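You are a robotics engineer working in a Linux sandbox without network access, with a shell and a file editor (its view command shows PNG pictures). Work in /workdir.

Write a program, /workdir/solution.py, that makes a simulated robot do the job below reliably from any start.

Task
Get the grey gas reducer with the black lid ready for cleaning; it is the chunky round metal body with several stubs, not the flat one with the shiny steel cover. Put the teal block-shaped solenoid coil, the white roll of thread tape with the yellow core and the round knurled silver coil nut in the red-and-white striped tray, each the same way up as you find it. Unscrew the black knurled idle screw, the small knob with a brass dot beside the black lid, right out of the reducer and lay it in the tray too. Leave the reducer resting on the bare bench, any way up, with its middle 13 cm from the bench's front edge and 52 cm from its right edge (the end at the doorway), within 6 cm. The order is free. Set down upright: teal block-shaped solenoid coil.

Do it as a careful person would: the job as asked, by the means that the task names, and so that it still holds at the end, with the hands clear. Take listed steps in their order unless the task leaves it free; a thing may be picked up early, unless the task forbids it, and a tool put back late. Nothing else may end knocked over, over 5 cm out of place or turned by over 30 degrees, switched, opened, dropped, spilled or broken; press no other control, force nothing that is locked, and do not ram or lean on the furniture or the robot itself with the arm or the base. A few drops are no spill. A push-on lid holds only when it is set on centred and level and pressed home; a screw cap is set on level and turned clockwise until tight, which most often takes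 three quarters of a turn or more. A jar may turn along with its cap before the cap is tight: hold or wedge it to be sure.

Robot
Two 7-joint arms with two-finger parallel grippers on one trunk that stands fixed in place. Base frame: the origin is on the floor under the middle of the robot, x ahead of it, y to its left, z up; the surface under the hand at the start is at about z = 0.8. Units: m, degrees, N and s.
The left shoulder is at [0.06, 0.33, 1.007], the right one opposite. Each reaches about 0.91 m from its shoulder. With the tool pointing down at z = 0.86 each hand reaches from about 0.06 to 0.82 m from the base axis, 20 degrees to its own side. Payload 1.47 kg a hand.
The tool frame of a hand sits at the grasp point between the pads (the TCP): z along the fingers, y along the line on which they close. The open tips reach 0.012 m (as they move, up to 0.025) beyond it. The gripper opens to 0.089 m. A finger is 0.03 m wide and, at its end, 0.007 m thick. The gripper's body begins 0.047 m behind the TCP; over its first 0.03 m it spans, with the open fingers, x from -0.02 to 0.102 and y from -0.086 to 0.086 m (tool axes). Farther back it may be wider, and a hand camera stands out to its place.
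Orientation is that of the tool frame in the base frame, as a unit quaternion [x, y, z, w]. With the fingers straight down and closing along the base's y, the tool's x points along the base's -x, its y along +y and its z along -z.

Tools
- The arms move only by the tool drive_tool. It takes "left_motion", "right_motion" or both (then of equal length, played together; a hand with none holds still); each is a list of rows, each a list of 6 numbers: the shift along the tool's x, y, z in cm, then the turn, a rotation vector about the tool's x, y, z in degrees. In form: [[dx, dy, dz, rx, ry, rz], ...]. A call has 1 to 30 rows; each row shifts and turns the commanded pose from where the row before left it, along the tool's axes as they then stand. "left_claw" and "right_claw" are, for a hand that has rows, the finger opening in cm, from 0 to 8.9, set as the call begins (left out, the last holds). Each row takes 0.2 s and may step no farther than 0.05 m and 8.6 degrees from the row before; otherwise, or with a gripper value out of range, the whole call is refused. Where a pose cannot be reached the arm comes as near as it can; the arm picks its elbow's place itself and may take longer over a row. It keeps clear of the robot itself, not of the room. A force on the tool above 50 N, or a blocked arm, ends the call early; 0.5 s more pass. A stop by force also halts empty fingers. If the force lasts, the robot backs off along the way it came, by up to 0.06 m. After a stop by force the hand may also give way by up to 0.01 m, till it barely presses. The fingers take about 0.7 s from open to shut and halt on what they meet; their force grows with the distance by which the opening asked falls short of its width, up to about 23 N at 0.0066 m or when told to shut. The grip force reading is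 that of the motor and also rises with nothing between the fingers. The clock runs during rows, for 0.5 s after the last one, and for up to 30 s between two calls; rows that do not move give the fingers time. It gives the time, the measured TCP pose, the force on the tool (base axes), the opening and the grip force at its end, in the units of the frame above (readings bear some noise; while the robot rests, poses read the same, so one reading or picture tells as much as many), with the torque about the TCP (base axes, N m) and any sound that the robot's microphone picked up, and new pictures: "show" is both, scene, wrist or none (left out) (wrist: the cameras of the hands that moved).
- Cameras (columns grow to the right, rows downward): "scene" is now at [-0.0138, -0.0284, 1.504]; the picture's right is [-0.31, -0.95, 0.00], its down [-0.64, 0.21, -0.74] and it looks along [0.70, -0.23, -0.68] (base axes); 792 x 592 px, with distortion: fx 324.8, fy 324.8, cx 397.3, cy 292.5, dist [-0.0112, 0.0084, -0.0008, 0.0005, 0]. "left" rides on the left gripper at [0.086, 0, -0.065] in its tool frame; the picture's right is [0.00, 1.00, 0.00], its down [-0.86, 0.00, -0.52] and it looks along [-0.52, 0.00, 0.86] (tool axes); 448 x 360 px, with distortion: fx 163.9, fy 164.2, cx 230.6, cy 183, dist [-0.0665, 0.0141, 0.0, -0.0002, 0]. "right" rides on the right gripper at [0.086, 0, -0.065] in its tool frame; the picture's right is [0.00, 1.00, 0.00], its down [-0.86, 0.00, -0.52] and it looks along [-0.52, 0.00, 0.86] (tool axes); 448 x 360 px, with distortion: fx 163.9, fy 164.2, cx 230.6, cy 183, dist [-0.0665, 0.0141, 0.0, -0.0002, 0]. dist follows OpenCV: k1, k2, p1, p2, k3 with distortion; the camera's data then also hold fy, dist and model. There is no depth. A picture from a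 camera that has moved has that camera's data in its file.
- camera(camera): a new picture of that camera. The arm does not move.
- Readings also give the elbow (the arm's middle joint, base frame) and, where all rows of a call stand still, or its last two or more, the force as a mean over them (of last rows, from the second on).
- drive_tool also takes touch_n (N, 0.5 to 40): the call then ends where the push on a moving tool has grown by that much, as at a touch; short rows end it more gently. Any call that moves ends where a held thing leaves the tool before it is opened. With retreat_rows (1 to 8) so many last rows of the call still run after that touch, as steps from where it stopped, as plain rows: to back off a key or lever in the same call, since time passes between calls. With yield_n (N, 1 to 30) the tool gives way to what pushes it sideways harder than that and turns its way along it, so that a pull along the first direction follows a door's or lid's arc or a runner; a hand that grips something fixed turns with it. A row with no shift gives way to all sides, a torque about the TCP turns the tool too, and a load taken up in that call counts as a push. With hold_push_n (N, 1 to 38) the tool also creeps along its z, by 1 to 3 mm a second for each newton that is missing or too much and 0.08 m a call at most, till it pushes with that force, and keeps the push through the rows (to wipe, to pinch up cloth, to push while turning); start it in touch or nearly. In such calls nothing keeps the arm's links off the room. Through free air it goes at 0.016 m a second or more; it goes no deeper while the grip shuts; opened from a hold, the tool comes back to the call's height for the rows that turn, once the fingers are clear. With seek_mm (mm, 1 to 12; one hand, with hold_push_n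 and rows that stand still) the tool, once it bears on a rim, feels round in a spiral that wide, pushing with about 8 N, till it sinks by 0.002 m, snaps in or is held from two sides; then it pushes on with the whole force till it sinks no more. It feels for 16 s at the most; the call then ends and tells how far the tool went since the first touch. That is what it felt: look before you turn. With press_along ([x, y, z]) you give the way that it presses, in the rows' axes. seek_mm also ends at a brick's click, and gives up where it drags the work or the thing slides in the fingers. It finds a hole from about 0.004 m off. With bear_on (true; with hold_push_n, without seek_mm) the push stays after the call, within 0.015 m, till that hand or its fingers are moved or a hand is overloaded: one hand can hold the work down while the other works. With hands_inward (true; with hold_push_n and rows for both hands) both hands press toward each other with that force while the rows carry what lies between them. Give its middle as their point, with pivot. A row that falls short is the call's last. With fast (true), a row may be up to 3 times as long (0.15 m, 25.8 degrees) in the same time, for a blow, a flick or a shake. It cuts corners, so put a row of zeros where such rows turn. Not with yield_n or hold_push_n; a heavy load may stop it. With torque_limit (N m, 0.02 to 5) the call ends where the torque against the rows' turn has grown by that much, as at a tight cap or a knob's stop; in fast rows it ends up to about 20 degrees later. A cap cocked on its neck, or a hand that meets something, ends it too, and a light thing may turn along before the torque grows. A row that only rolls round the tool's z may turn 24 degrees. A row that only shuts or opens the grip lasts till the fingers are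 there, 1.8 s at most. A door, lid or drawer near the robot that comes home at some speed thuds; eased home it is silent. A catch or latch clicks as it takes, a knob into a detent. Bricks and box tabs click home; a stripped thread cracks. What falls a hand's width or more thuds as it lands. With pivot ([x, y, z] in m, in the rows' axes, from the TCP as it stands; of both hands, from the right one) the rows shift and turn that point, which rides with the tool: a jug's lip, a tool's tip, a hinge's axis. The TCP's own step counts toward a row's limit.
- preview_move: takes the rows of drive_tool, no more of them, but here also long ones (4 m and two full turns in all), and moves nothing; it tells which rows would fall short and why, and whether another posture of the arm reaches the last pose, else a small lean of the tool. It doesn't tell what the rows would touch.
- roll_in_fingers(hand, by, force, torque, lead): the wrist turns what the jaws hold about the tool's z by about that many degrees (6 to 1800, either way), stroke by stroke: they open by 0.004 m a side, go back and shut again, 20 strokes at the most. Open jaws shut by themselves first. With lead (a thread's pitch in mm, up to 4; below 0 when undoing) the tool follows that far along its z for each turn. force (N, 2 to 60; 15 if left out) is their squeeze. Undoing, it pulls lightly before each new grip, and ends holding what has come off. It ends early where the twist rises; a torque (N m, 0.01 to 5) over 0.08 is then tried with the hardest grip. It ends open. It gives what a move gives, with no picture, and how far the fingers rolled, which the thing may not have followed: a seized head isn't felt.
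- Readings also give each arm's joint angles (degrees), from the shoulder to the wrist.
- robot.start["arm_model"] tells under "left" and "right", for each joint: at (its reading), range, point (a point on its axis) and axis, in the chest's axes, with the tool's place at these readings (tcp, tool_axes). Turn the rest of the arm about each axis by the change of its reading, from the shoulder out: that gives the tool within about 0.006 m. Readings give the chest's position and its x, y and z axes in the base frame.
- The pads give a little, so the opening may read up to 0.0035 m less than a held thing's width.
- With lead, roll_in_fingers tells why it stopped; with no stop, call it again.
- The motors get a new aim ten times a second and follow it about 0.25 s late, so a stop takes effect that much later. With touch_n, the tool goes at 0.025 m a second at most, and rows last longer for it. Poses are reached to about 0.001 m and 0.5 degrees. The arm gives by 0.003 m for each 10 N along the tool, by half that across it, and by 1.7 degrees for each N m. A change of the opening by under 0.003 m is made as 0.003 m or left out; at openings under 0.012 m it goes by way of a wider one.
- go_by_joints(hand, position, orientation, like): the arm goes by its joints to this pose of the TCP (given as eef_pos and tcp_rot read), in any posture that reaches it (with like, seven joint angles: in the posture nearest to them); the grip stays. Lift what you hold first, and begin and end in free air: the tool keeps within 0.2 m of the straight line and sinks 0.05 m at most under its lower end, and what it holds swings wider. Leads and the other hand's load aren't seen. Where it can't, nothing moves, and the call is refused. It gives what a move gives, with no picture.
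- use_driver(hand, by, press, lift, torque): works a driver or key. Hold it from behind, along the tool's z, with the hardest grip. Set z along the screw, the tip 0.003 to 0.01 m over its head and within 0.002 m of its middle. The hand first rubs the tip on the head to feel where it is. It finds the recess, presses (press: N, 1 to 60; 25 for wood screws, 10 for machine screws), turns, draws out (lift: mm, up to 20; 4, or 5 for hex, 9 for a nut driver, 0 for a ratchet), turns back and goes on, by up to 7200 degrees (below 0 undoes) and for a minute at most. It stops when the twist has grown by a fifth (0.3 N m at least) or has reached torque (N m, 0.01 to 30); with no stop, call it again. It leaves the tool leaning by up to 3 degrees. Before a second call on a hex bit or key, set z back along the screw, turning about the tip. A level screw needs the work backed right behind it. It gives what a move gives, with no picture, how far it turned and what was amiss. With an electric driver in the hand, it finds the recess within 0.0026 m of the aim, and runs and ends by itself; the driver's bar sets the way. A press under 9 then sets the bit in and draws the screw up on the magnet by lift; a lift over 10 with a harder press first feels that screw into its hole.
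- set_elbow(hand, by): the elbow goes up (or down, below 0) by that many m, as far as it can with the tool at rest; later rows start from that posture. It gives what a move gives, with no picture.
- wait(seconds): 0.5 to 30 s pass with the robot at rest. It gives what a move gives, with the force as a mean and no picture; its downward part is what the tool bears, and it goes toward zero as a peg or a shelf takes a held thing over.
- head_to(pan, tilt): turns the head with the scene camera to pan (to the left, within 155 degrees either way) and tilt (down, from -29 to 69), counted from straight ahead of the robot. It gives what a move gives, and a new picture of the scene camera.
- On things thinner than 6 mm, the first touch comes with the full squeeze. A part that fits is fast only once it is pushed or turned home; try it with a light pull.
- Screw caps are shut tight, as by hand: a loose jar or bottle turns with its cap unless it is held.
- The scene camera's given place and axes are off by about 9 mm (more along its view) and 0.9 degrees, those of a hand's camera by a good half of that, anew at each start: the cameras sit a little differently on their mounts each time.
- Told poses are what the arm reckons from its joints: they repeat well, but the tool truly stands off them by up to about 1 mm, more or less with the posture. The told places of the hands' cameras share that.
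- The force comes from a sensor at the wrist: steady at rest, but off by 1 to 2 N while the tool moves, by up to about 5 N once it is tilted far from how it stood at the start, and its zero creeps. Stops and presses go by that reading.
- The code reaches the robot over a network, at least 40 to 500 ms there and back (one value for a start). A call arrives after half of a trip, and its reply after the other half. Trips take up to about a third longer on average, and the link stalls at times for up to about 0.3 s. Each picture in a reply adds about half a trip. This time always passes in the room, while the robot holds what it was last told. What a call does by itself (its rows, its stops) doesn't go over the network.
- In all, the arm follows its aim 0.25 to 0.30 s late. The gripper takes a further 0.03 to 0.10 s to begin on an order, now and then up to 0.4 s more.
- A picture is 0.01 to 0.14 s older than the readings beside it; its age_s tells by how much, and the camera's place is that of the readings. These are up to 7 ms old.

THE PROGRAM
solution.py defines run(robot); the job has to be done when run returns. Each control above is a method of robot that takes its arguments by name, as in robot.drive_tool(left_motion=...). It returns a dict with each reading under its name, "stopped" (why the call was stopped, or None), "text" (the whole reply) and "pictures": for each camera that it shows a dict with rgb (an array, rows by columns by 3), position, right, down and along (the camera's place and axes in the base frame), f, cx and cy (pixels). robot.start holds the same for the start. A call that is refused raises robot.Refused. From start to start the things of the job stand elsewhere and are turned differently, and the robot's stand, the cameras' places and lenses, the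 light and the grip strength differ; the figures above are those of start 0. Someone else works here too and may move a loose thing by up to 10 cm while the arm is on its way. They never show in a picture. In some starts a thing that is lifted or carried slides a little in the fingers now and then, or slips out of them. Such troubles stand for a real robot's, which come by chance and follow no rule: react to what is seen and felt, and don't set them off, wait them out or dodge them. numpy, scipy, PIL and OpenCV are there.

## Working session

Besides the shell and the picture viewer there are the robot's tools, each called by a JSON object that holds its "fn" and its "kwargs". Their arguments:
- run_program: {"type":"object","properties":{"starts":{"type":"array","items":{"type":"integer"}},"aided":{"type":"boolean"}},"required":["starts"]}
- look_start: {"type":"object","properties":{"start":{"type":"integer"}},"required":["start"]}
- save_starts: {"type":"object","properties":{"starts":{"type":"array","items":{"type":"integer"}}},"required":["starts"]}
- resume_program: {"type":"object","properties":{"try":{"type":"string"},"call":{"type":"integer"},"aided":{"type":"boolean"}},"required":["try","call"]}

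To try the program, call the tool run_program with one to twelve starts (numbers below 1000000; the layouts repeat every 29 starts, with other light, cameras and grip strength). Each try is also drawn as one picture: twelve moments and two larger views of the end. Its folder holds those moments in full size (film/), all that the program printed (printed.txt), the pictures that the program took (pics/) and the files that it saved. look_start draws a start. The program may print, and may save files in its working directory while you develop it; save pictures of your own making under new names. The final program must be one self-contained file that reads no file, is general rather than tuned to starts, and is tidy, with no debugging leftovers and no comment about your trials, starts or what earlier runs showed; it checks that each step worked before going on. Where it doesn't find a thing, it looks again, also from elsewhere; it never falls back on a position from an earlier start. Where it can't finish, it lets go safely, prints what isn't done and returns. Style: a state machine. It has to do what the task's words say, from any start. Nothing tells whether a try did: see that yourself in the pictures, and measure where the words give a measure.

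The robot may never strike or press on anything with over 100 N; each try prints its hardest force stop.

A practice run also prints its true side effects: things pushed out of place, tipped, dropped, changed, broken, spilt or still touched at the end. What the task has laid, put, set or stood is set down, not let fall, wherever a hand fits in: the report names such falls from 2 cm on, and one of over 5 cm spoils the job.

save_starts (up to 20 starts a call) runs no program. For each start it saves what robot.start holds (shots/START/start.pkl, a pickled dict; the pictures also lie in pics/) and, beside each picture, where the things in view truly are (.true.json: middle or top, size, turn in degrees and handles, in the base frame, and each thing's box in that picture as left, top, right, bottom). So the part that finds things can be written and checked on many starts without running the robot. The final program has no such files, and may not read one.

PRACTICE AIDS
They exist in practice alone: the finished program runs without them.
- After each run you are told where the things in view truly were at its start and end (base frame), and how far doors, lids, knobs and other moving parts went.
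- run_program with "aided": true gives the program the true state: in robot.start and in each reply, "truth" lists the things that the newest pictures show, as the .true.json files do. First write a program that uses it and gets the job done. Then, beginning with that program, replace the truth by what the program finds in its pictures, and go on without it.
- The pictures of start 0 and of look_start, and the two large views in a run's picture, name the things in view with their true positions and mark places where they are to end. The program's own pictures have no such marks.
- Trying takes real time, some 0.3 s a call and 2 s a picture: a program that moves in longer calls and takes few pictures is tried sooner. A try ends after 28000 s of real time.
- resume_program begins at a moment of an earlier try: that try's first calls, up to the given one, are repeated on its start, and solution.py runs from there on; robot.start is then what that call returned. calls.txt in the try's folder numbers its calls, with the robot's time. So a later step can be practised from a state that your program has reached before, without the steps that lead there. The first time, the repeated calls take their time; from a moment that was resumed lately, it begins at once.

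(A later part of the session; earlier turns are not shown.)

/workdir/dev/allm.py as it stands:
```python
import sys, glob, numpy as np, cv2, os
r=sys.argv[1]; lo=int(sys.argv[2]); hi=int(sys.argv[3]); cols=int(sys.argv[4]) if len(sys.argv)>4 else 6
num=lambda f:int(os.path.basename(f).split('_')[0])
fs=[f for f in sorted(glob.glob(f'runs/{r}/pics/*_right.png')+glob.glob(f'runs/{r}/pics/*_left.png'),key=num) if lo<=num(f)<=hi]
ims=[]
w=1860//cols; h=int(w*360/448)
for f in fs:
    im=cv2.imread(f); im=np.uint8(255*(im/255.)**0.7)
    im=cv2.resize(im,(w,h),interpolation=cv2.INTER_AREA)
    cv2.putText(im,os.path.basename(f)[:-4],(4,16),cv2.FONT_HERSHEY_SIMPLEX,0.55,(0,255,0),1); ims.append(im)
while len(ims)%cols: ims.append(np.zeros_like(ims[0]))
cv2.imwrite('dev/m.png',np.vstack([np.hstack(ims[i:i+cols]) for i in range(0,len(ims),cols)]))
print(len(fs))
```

View /workdir/dev/m.png

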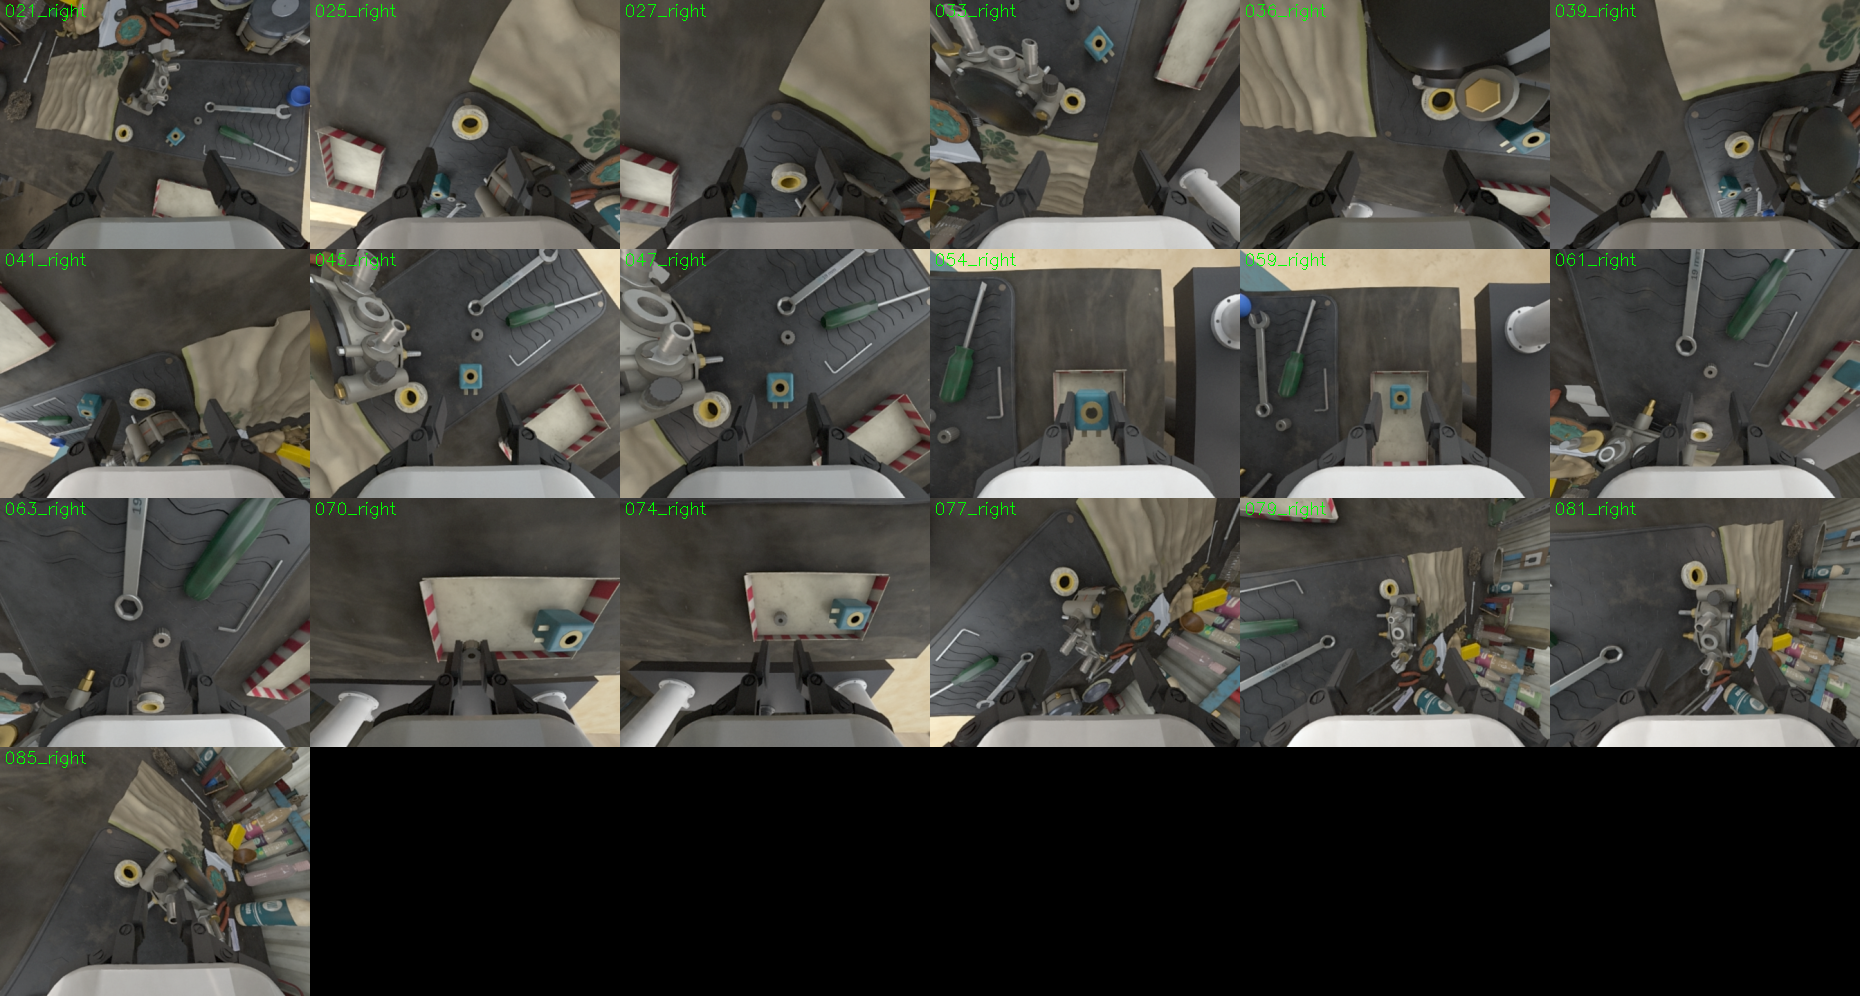

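```bash
cd /workdir; python3 dev/allm.py 039_start115 300 400
```

```text
30
```

View /workdir/dev/m.png

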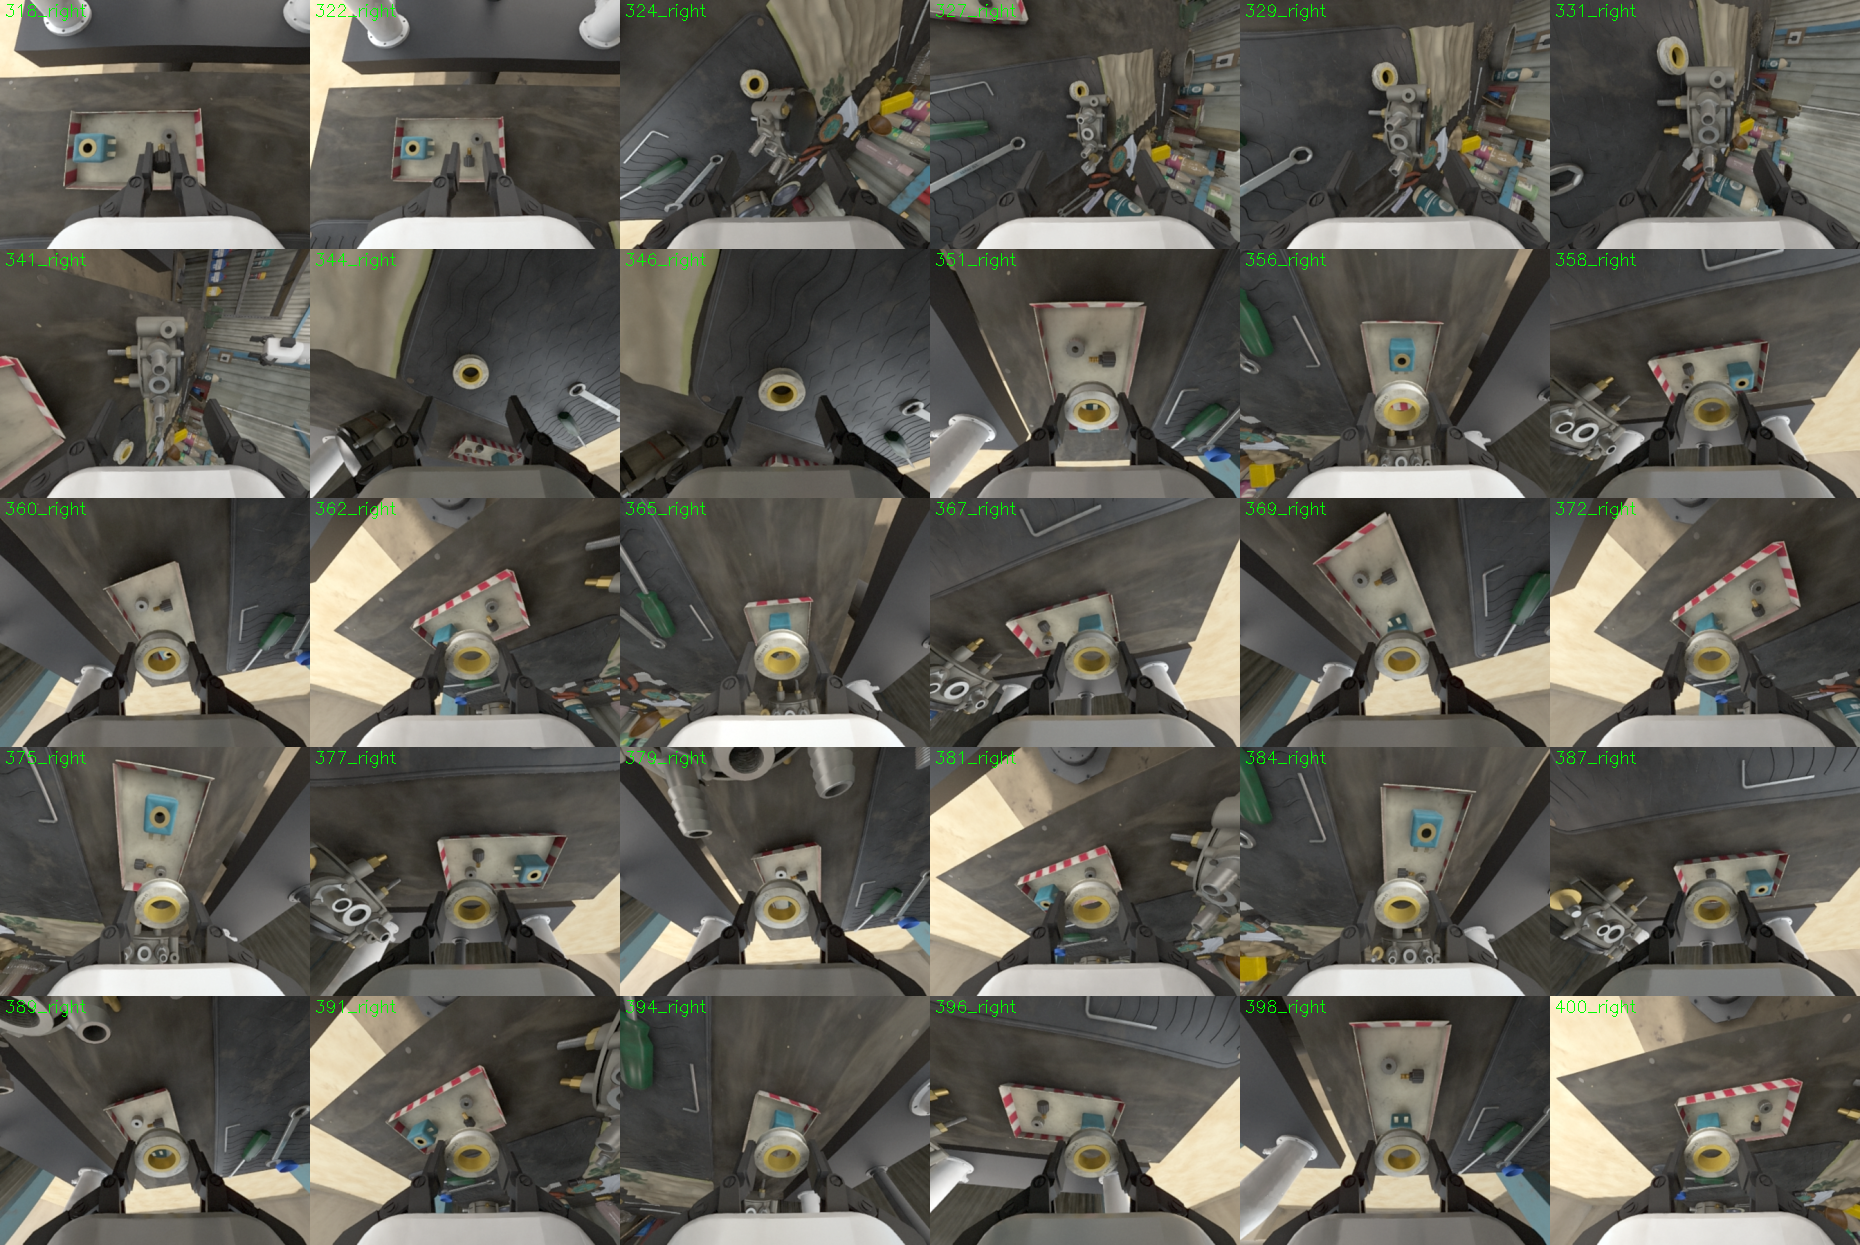

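```bash
cd /workdir; python3 dev/allm.py 039_start115 400 480; sed -n 296,316p runs/039_start115/calls.txt | tr '\n' ';'; echo; sed -n 356,430p runs/039_start115/calls.txt | tr '\n' ';'
```

```text
27
296 645.7 s drive_tool;297 648.2 s drive_tool;298 651.8 s drive_tool;299 655.5 s drive_tool;300 657.8 s drive_tool;301 658.1 s camera;302 666.2 s drive_tool;303 669.2 s drive_tool;304 669.6 s camera;305 671.2 s drive_tool;306 671.6 s camera;307 672.8 s drive_tool;308 675.3 s drive_tool;309 677.6 s drive_tool;310 683.2 s drive_tool;311 683.5 s camera;312 686.2 s drive_tool;313 687.4 s drive_tool;314 694.1 s drive_tool;315 694.4 s camera;316 698.4 s drive_tool;
356 804.1 s drive_tool;357 804.5 s camera;358 813.2 s drive_tool;359 817.4 s drive_tool;360 819.4 s drive_tool;361 821.3 s drive_tool;362 821.7 s camera;363 827.0 s drive_tool;364 830.8 s go_by_joints;365 834.3 s drive_tool;366 834.6 s camera;367 836.1 s drive_tool;368 836.4 s camera;369 837.9 s drive_tool;370 844.9 s drive_tool;371 846.1 s drive_tool;372 846.5 s camera;373 850.4 s drive_tool;374 850.7 s camera;375 854.6 s drive_tool;376 854.9 s camera;377 858.8 s drive_tool;378 859.1 s camera;379 873.4 s drive_tool;380 873.8 s camera;381 875.4 s drive_tool;382 875.8 s camera;383 877.0 s drive_tool;384 879.5 s drive_tool;385 881.8 s drive_tool;386 888.1 s drive_tool;387 888.4 s camera;388 891.0 s drive_tool;389 893.1 s drive_tool;390 895.0 s drive_tool;391 895.3 s camera;392 898.2 s drive_tool;393 898.5 s camera;394 902.4 s drive_tool;395 902.7 s camera;396 906.6 s drive_tool;397 906.9 s camera;398 910.8 s drive_tool;399 911.1 s camera;400 919.0 s drive_tool;401 919.3 s camera;402 921.0 s drive_tool;403 921.3 s camera;404 922.6 s drive_tool;405 925.1 s drive_tool;406 927.4 s drive_tool;407 933.5 s drive_tool;408 933.8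 s camera;409 935.8 s drive_tool;410 938.0 s drive_tool;411 939.9 s drive_tool;412 940.2 s camera;413 943.5 s drive_tool;414 943.8 s camera;415 947.3 s drive_tool;416 947.6 s camera;417 950.7 s drive_tool;418 951.1 s camera;419 958.4 s drive_tool;420 962.3 s drive_tool;421 962.7 s camera;422 967.3 s drive_tool;423 971.1 s go_by_joints;424 973.4 s drive_tool;425 973.7 s camera;426 977.6 s drive_tool;427 978.0 s camera;428 981.8 s drive_tool;429 982.2 s camera;430 989.3 s drive_tool;
```

View /workdir/dev/m.png

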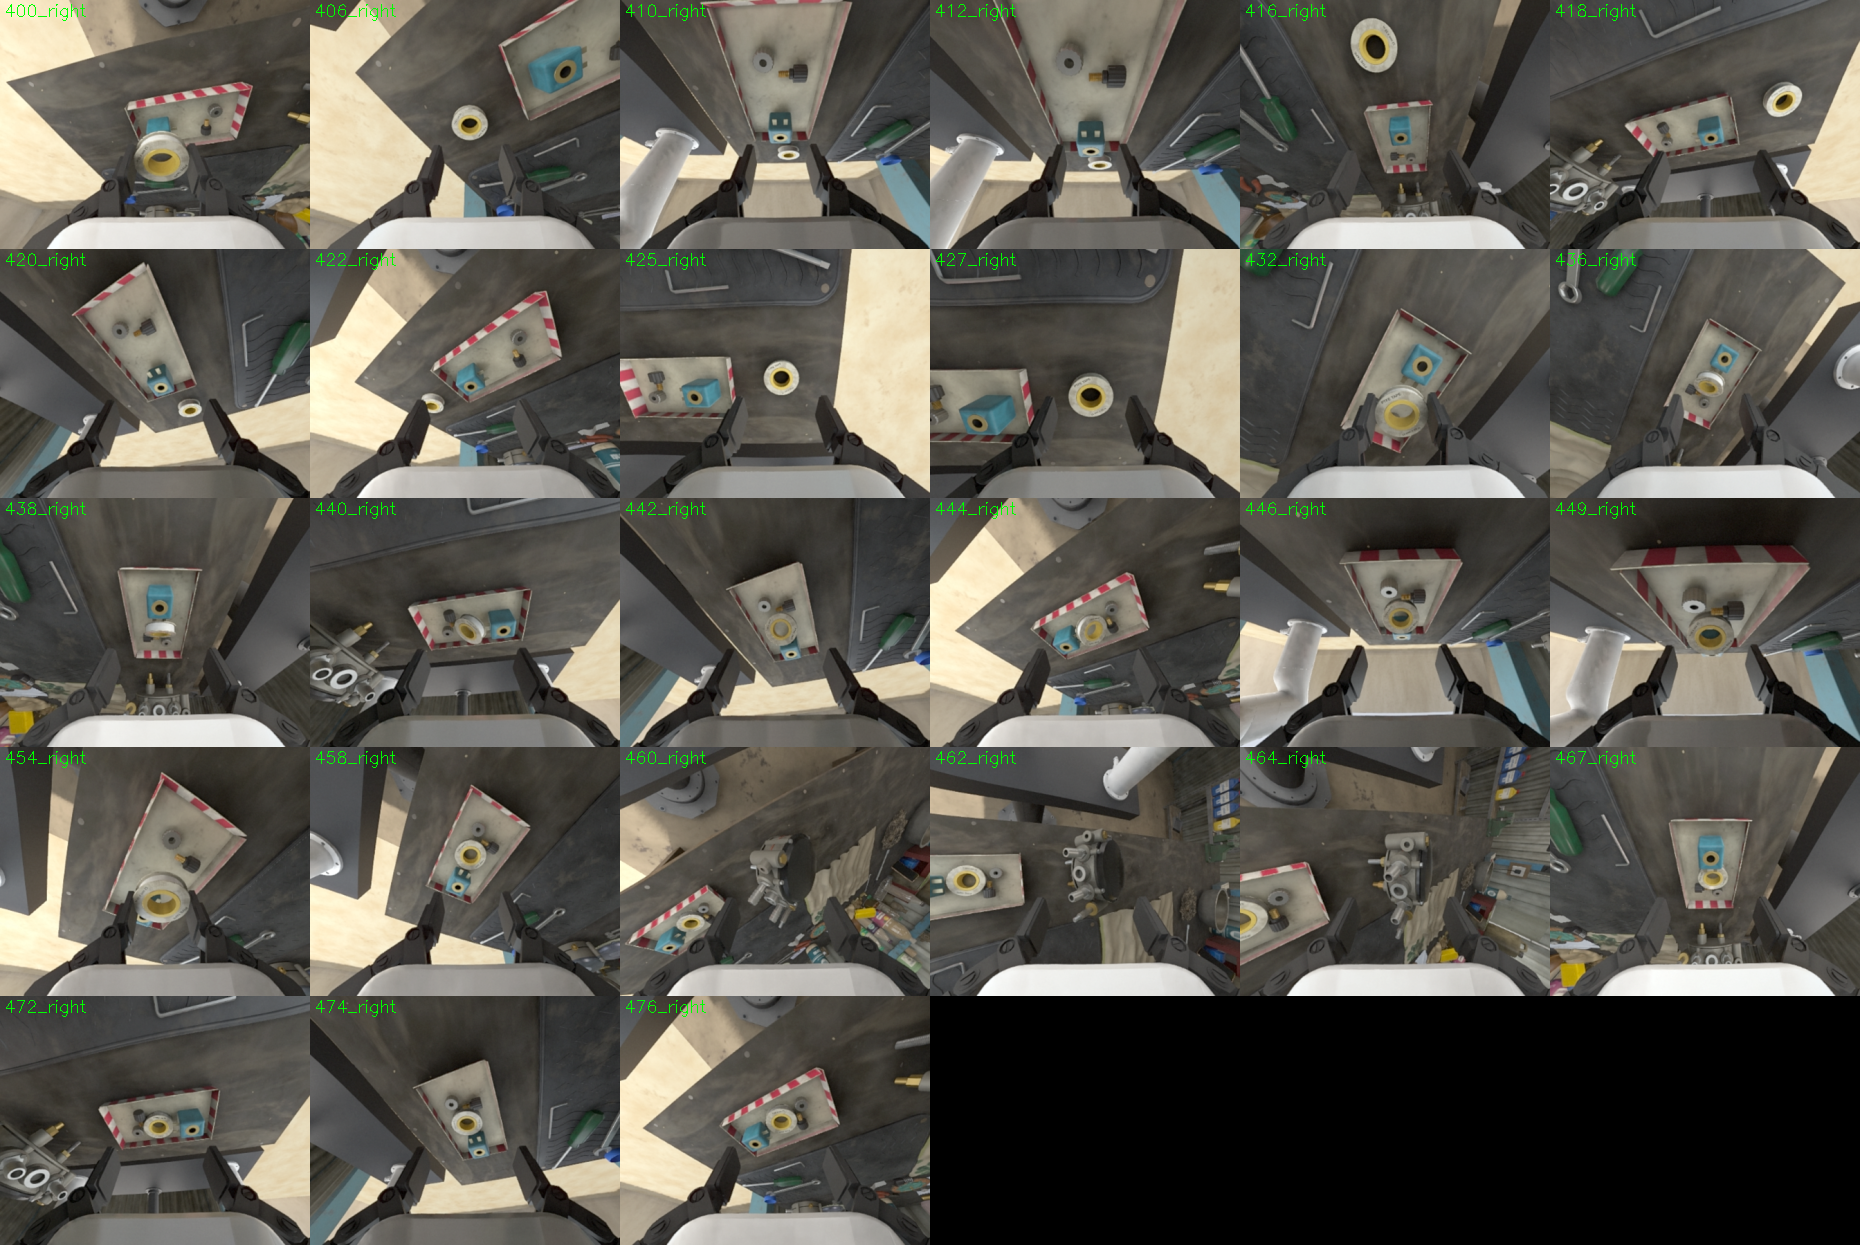

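```bash
cd /workdir; python3 dev/allm.py 039_start110 20 140; cp dev/m.png dev/m1.png; python3 dev/allm.py 039_start120 20 140; cp dev/m.png dev/m2.png; python3 dev/allm.py 039_start118 20 400; cp dev/m.png dev/m3.png
```

```text
29
29
43
```

View /workdir/dev/m1.png

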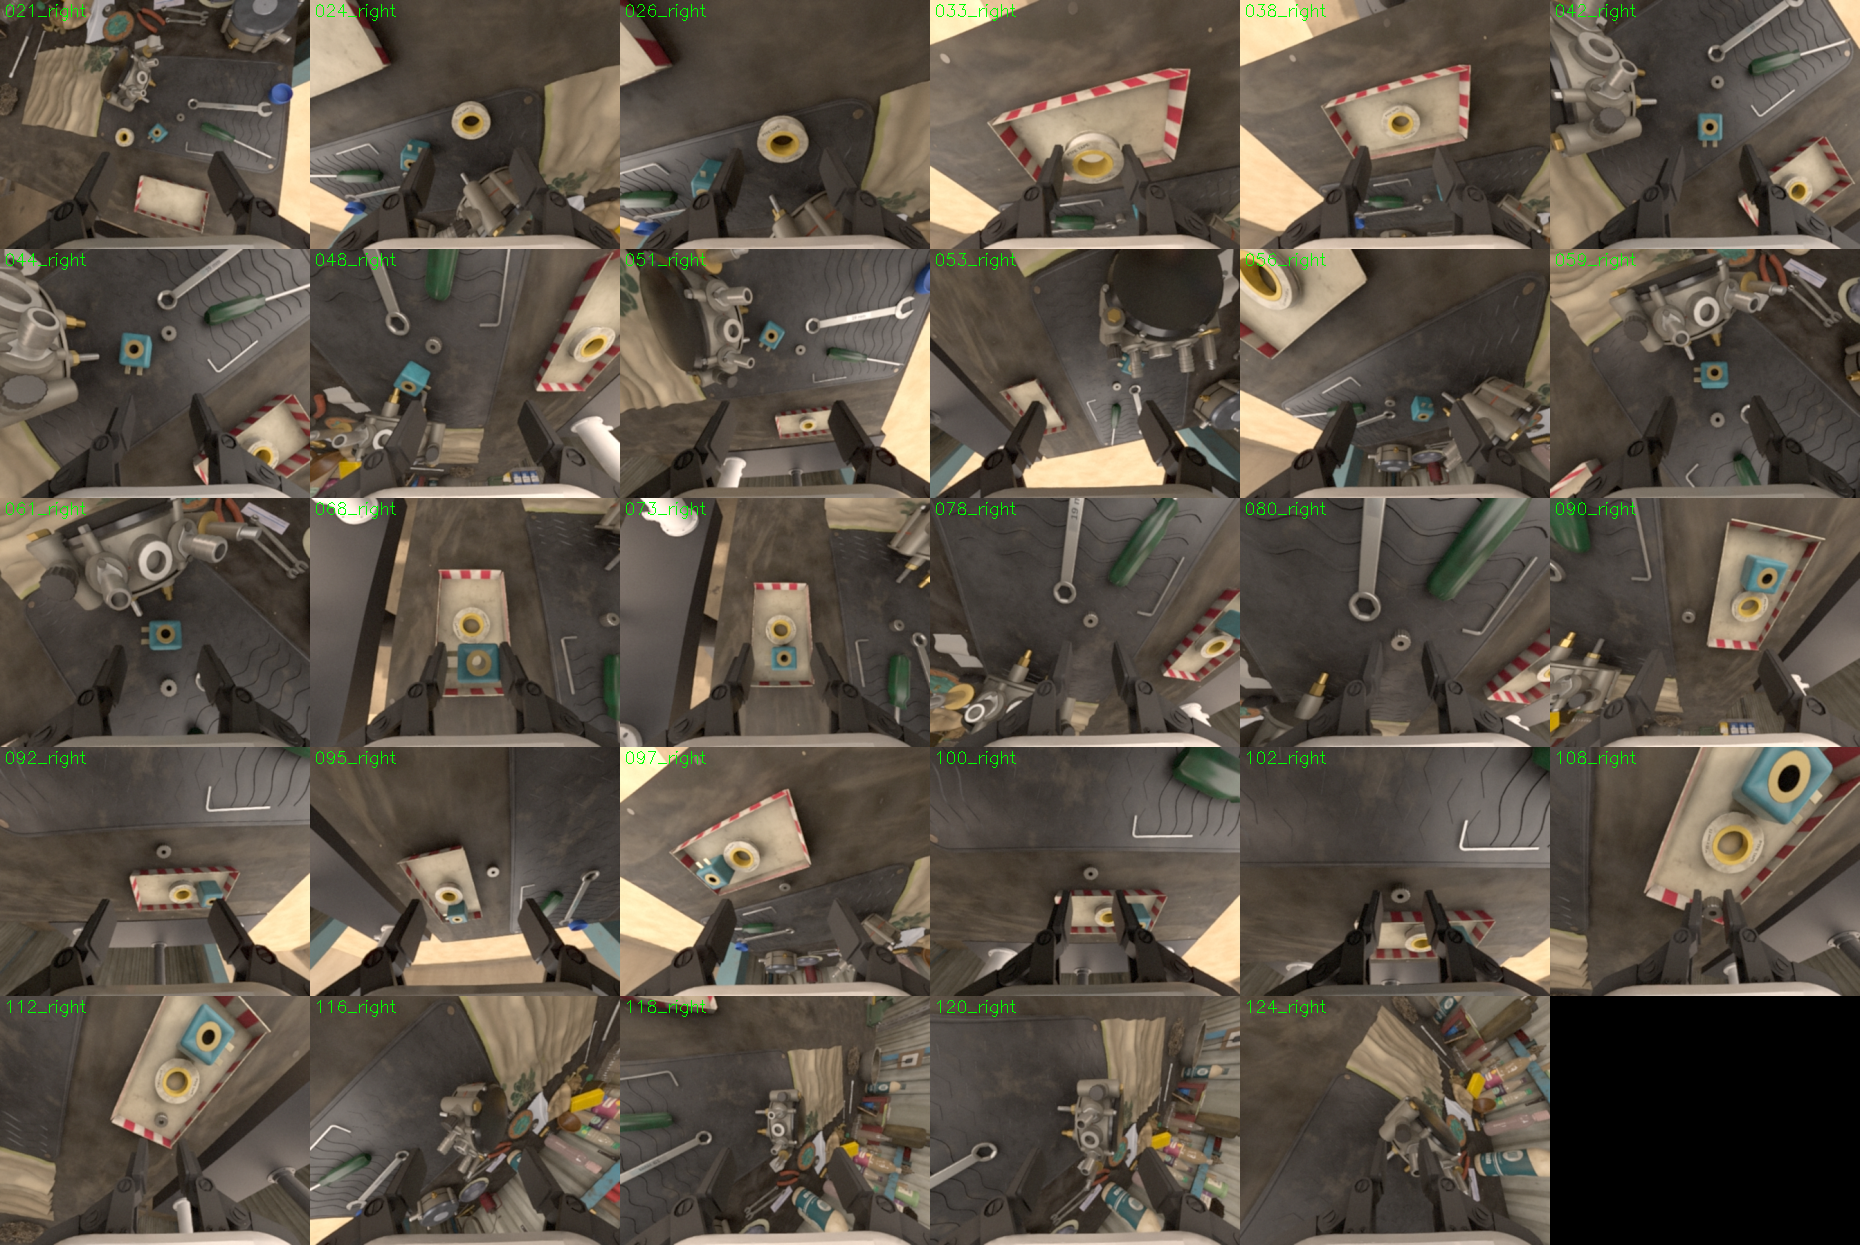

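View /workdir/dev/m2.png

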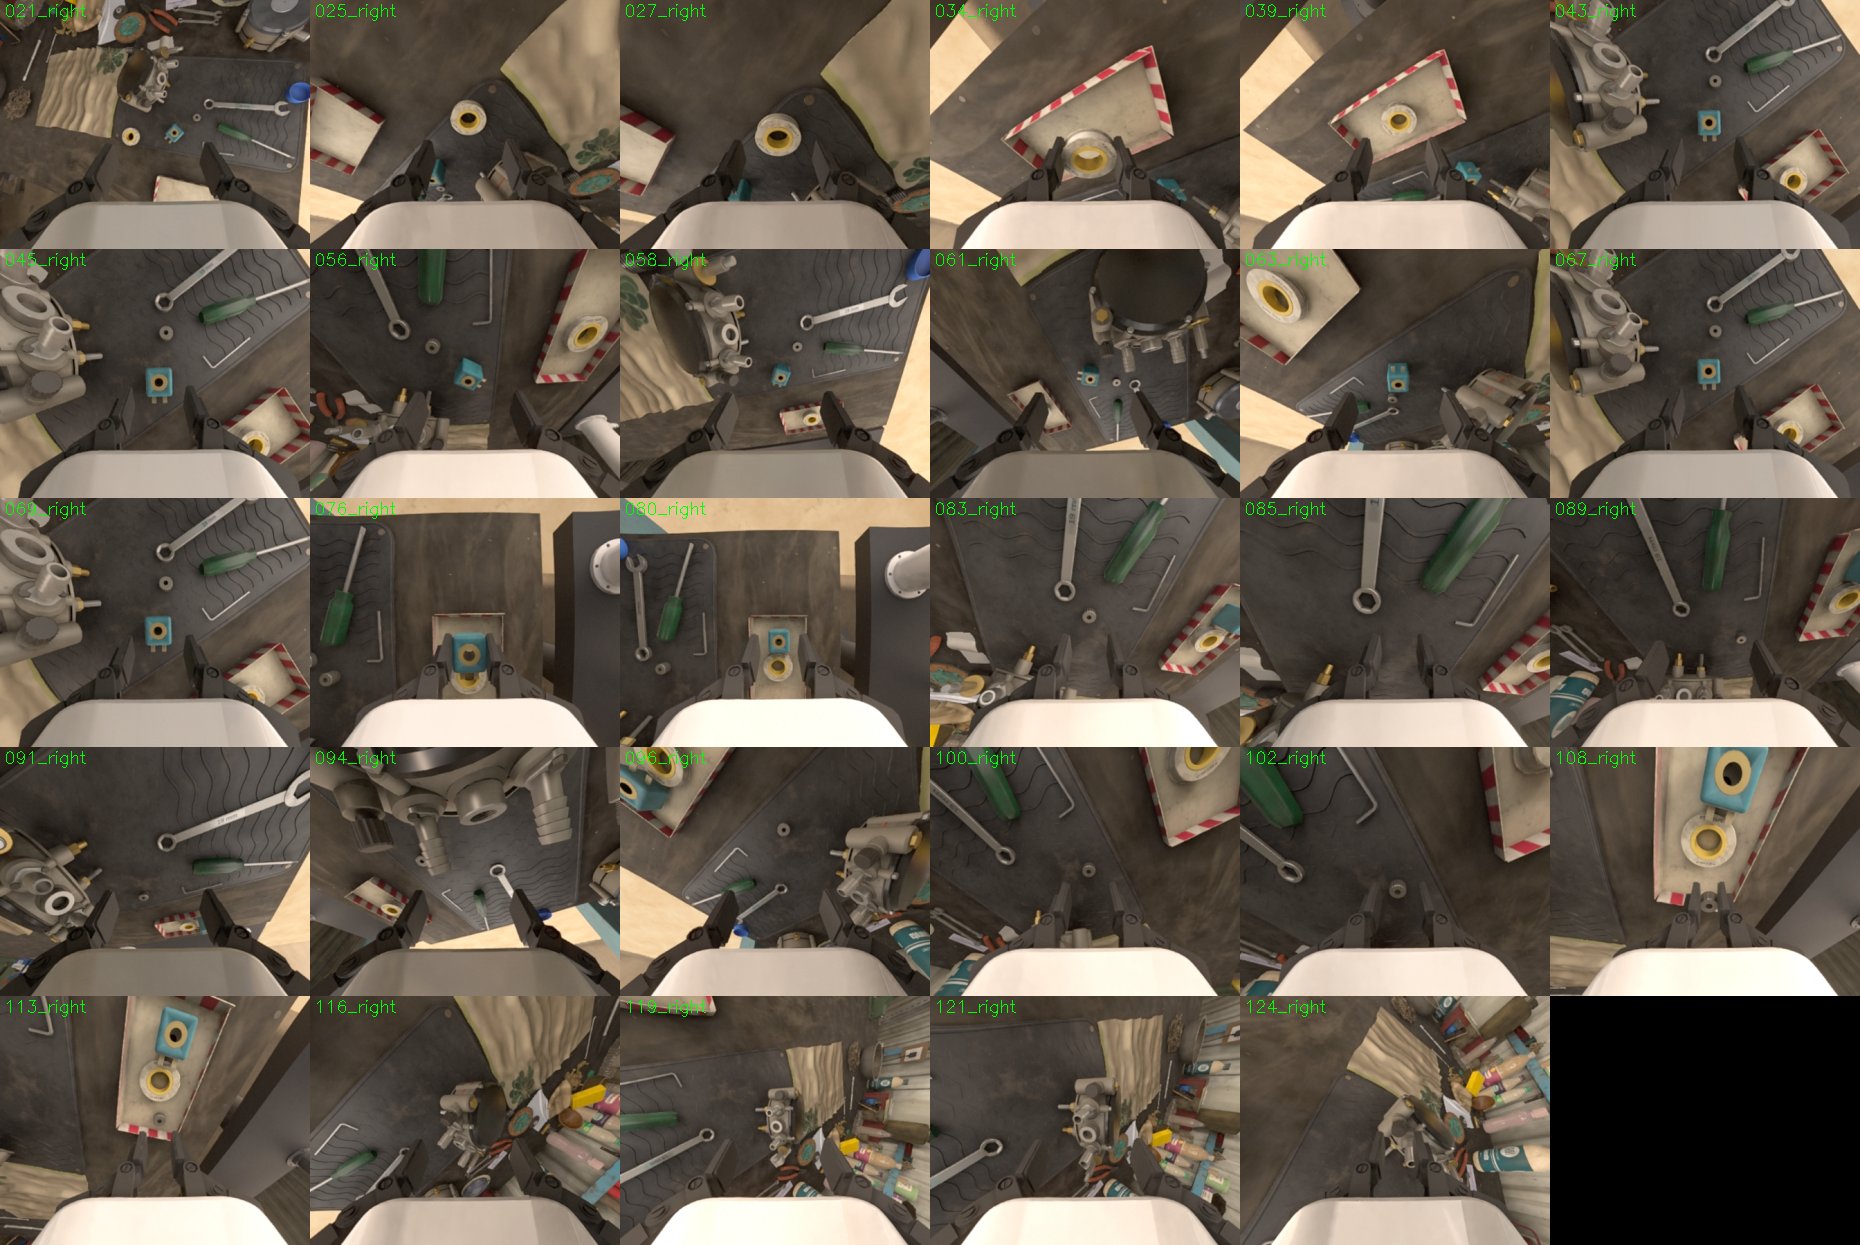

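View /workdir/dev/m3.png

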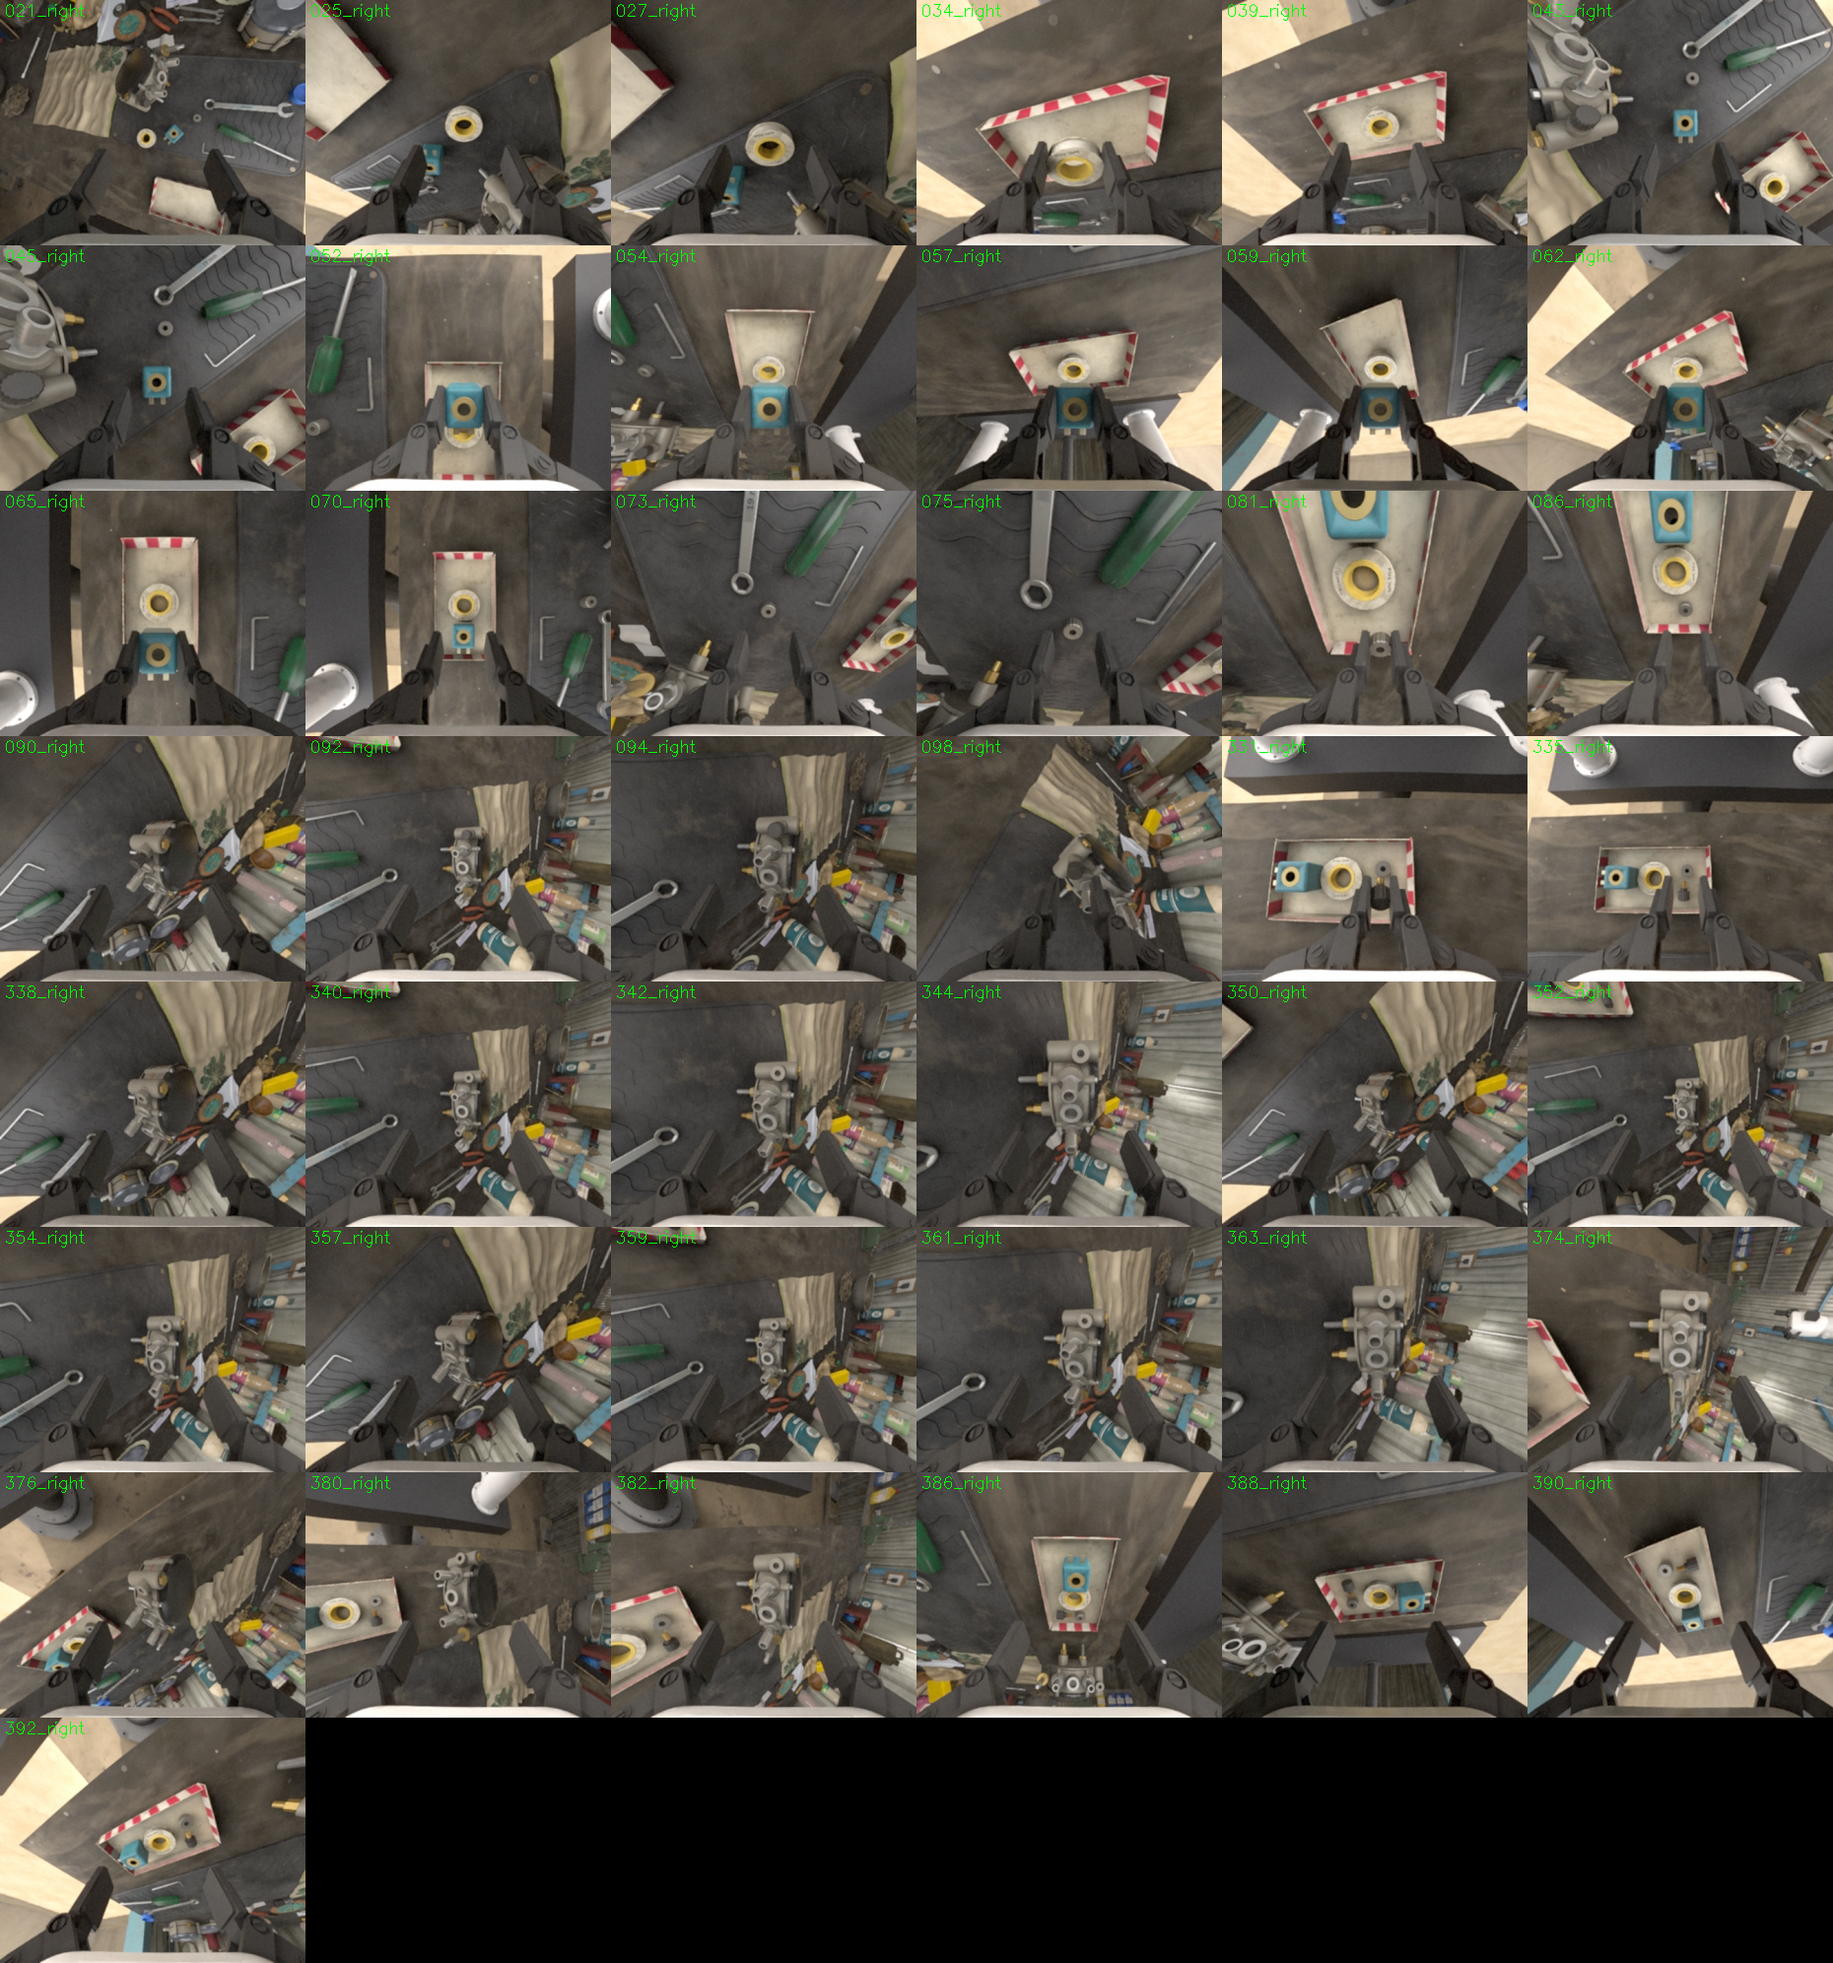

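```bash
cd /workdir; cat dev/build.py; ls dev; cat dev/e25.py dev/e24.py dev/e26.py
```

```text
import sys,glob,re
final='final' in sys.argv
extra=[a for a in sys.argv[1:] if a.endswith('.py')]
parts=sorted(glob.glob('/workdir/src/*.py'))
txt=''
for i,f in enumerate(parts):
    txt+=open(f).read()
    if i==0 and not final: txt+=open('/workdir/dev/devhead.py').read()
for f in extra: txt+='\n\n'+open(f).read()
if final:
    txt='\n'.join(l for l in txt.split('\n') if not l.rstrip().endswith('#DEV'))
    txt=re.sub(r'\n+(# -{20})',r'\n\n\n\1',txt)
    txt=txt.rstrip()+'\n'
out='/workdir/dev/lib.py' if 'lib' in sys.argv else '/workdir/solution.py'
open(out,'w').write(txt); compile(txt,out,'exec'); print(out,txt.count('\n'),'lines')
aid.py
allm.py
base.py
build.py
c9.pkl
cam.py
data.py
devhead.py
e1.py
e2.py
e20.py
e21.py
e22.py
e23.py
e24.py
e25.py
e26.py
e3.py
e4.py
e5.py
e6.py
e7.py
e8.py
endm.py
f.sh
kin.py
lib.py
lib_old.py
logs.py
looks0.py
m.png
m1.png
m2.png
m3.png
model.py
mont.py
sub.py
t1.py
t10.py
t11.py
t12.py
t13.py
t14.out
t14.py
t15.py
t16.out
t16.py
t17.py
t18.out
t18.py
t19.py
t2.py
t20.py
t21.py
t22.py
t23.py
t24.py
t25.py
t26.py
t27.py
t28.py
t29.py
t3.py
t30.py
t31.py
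t32.py
t33.py
t34.py
t35.py
t36.py
t37.py
t38.out
t38.py
t4.py
t5.py
t6.py
t7.py
t8.py
t9.py
tab.py
tab2.py
tr.py
unused.py
z.png
del TASKS['screw'], TASKS['nut']
Job.inspect = lambda self: (setattr(self, 'inspected', True), State.CHOOSE)[1]
_init = Job.__init__
def _i(self, robot):
    _init(self, robot)
    self.screw_is_out = True
Job.__init__ = _i
import random as _random
_n = [0]
def dev_carry(job, way):
    if job.hold.name != 'reducer':
        return
    _n[0] += 1
    if _n[0] > 3:
        return
    rng = _random.Random(hash((round(float(job.link.robot.start['right_eef_pos'][0]), 4), _n[0])))
    k = max(4, int(len(way) * rng.uniform(0.4, 0.7)))
    job.arm.arrive(way[:k])
    turn = rng.uniform(-25, 5)
    a = job.arm
    try:
        a.go(Pose(a.pose.p, rz(turn) @ a.pose.R), turn=3.0)
    except Setback as e:
        log('   inject turn failed', e)
    log('   INJECT', k, len(way), round(turn))
    job.arm.grip(0.085)
    job.link.reading['stopped'] = 'the held thing left the tool'
    raise Setback('injected drop')
```

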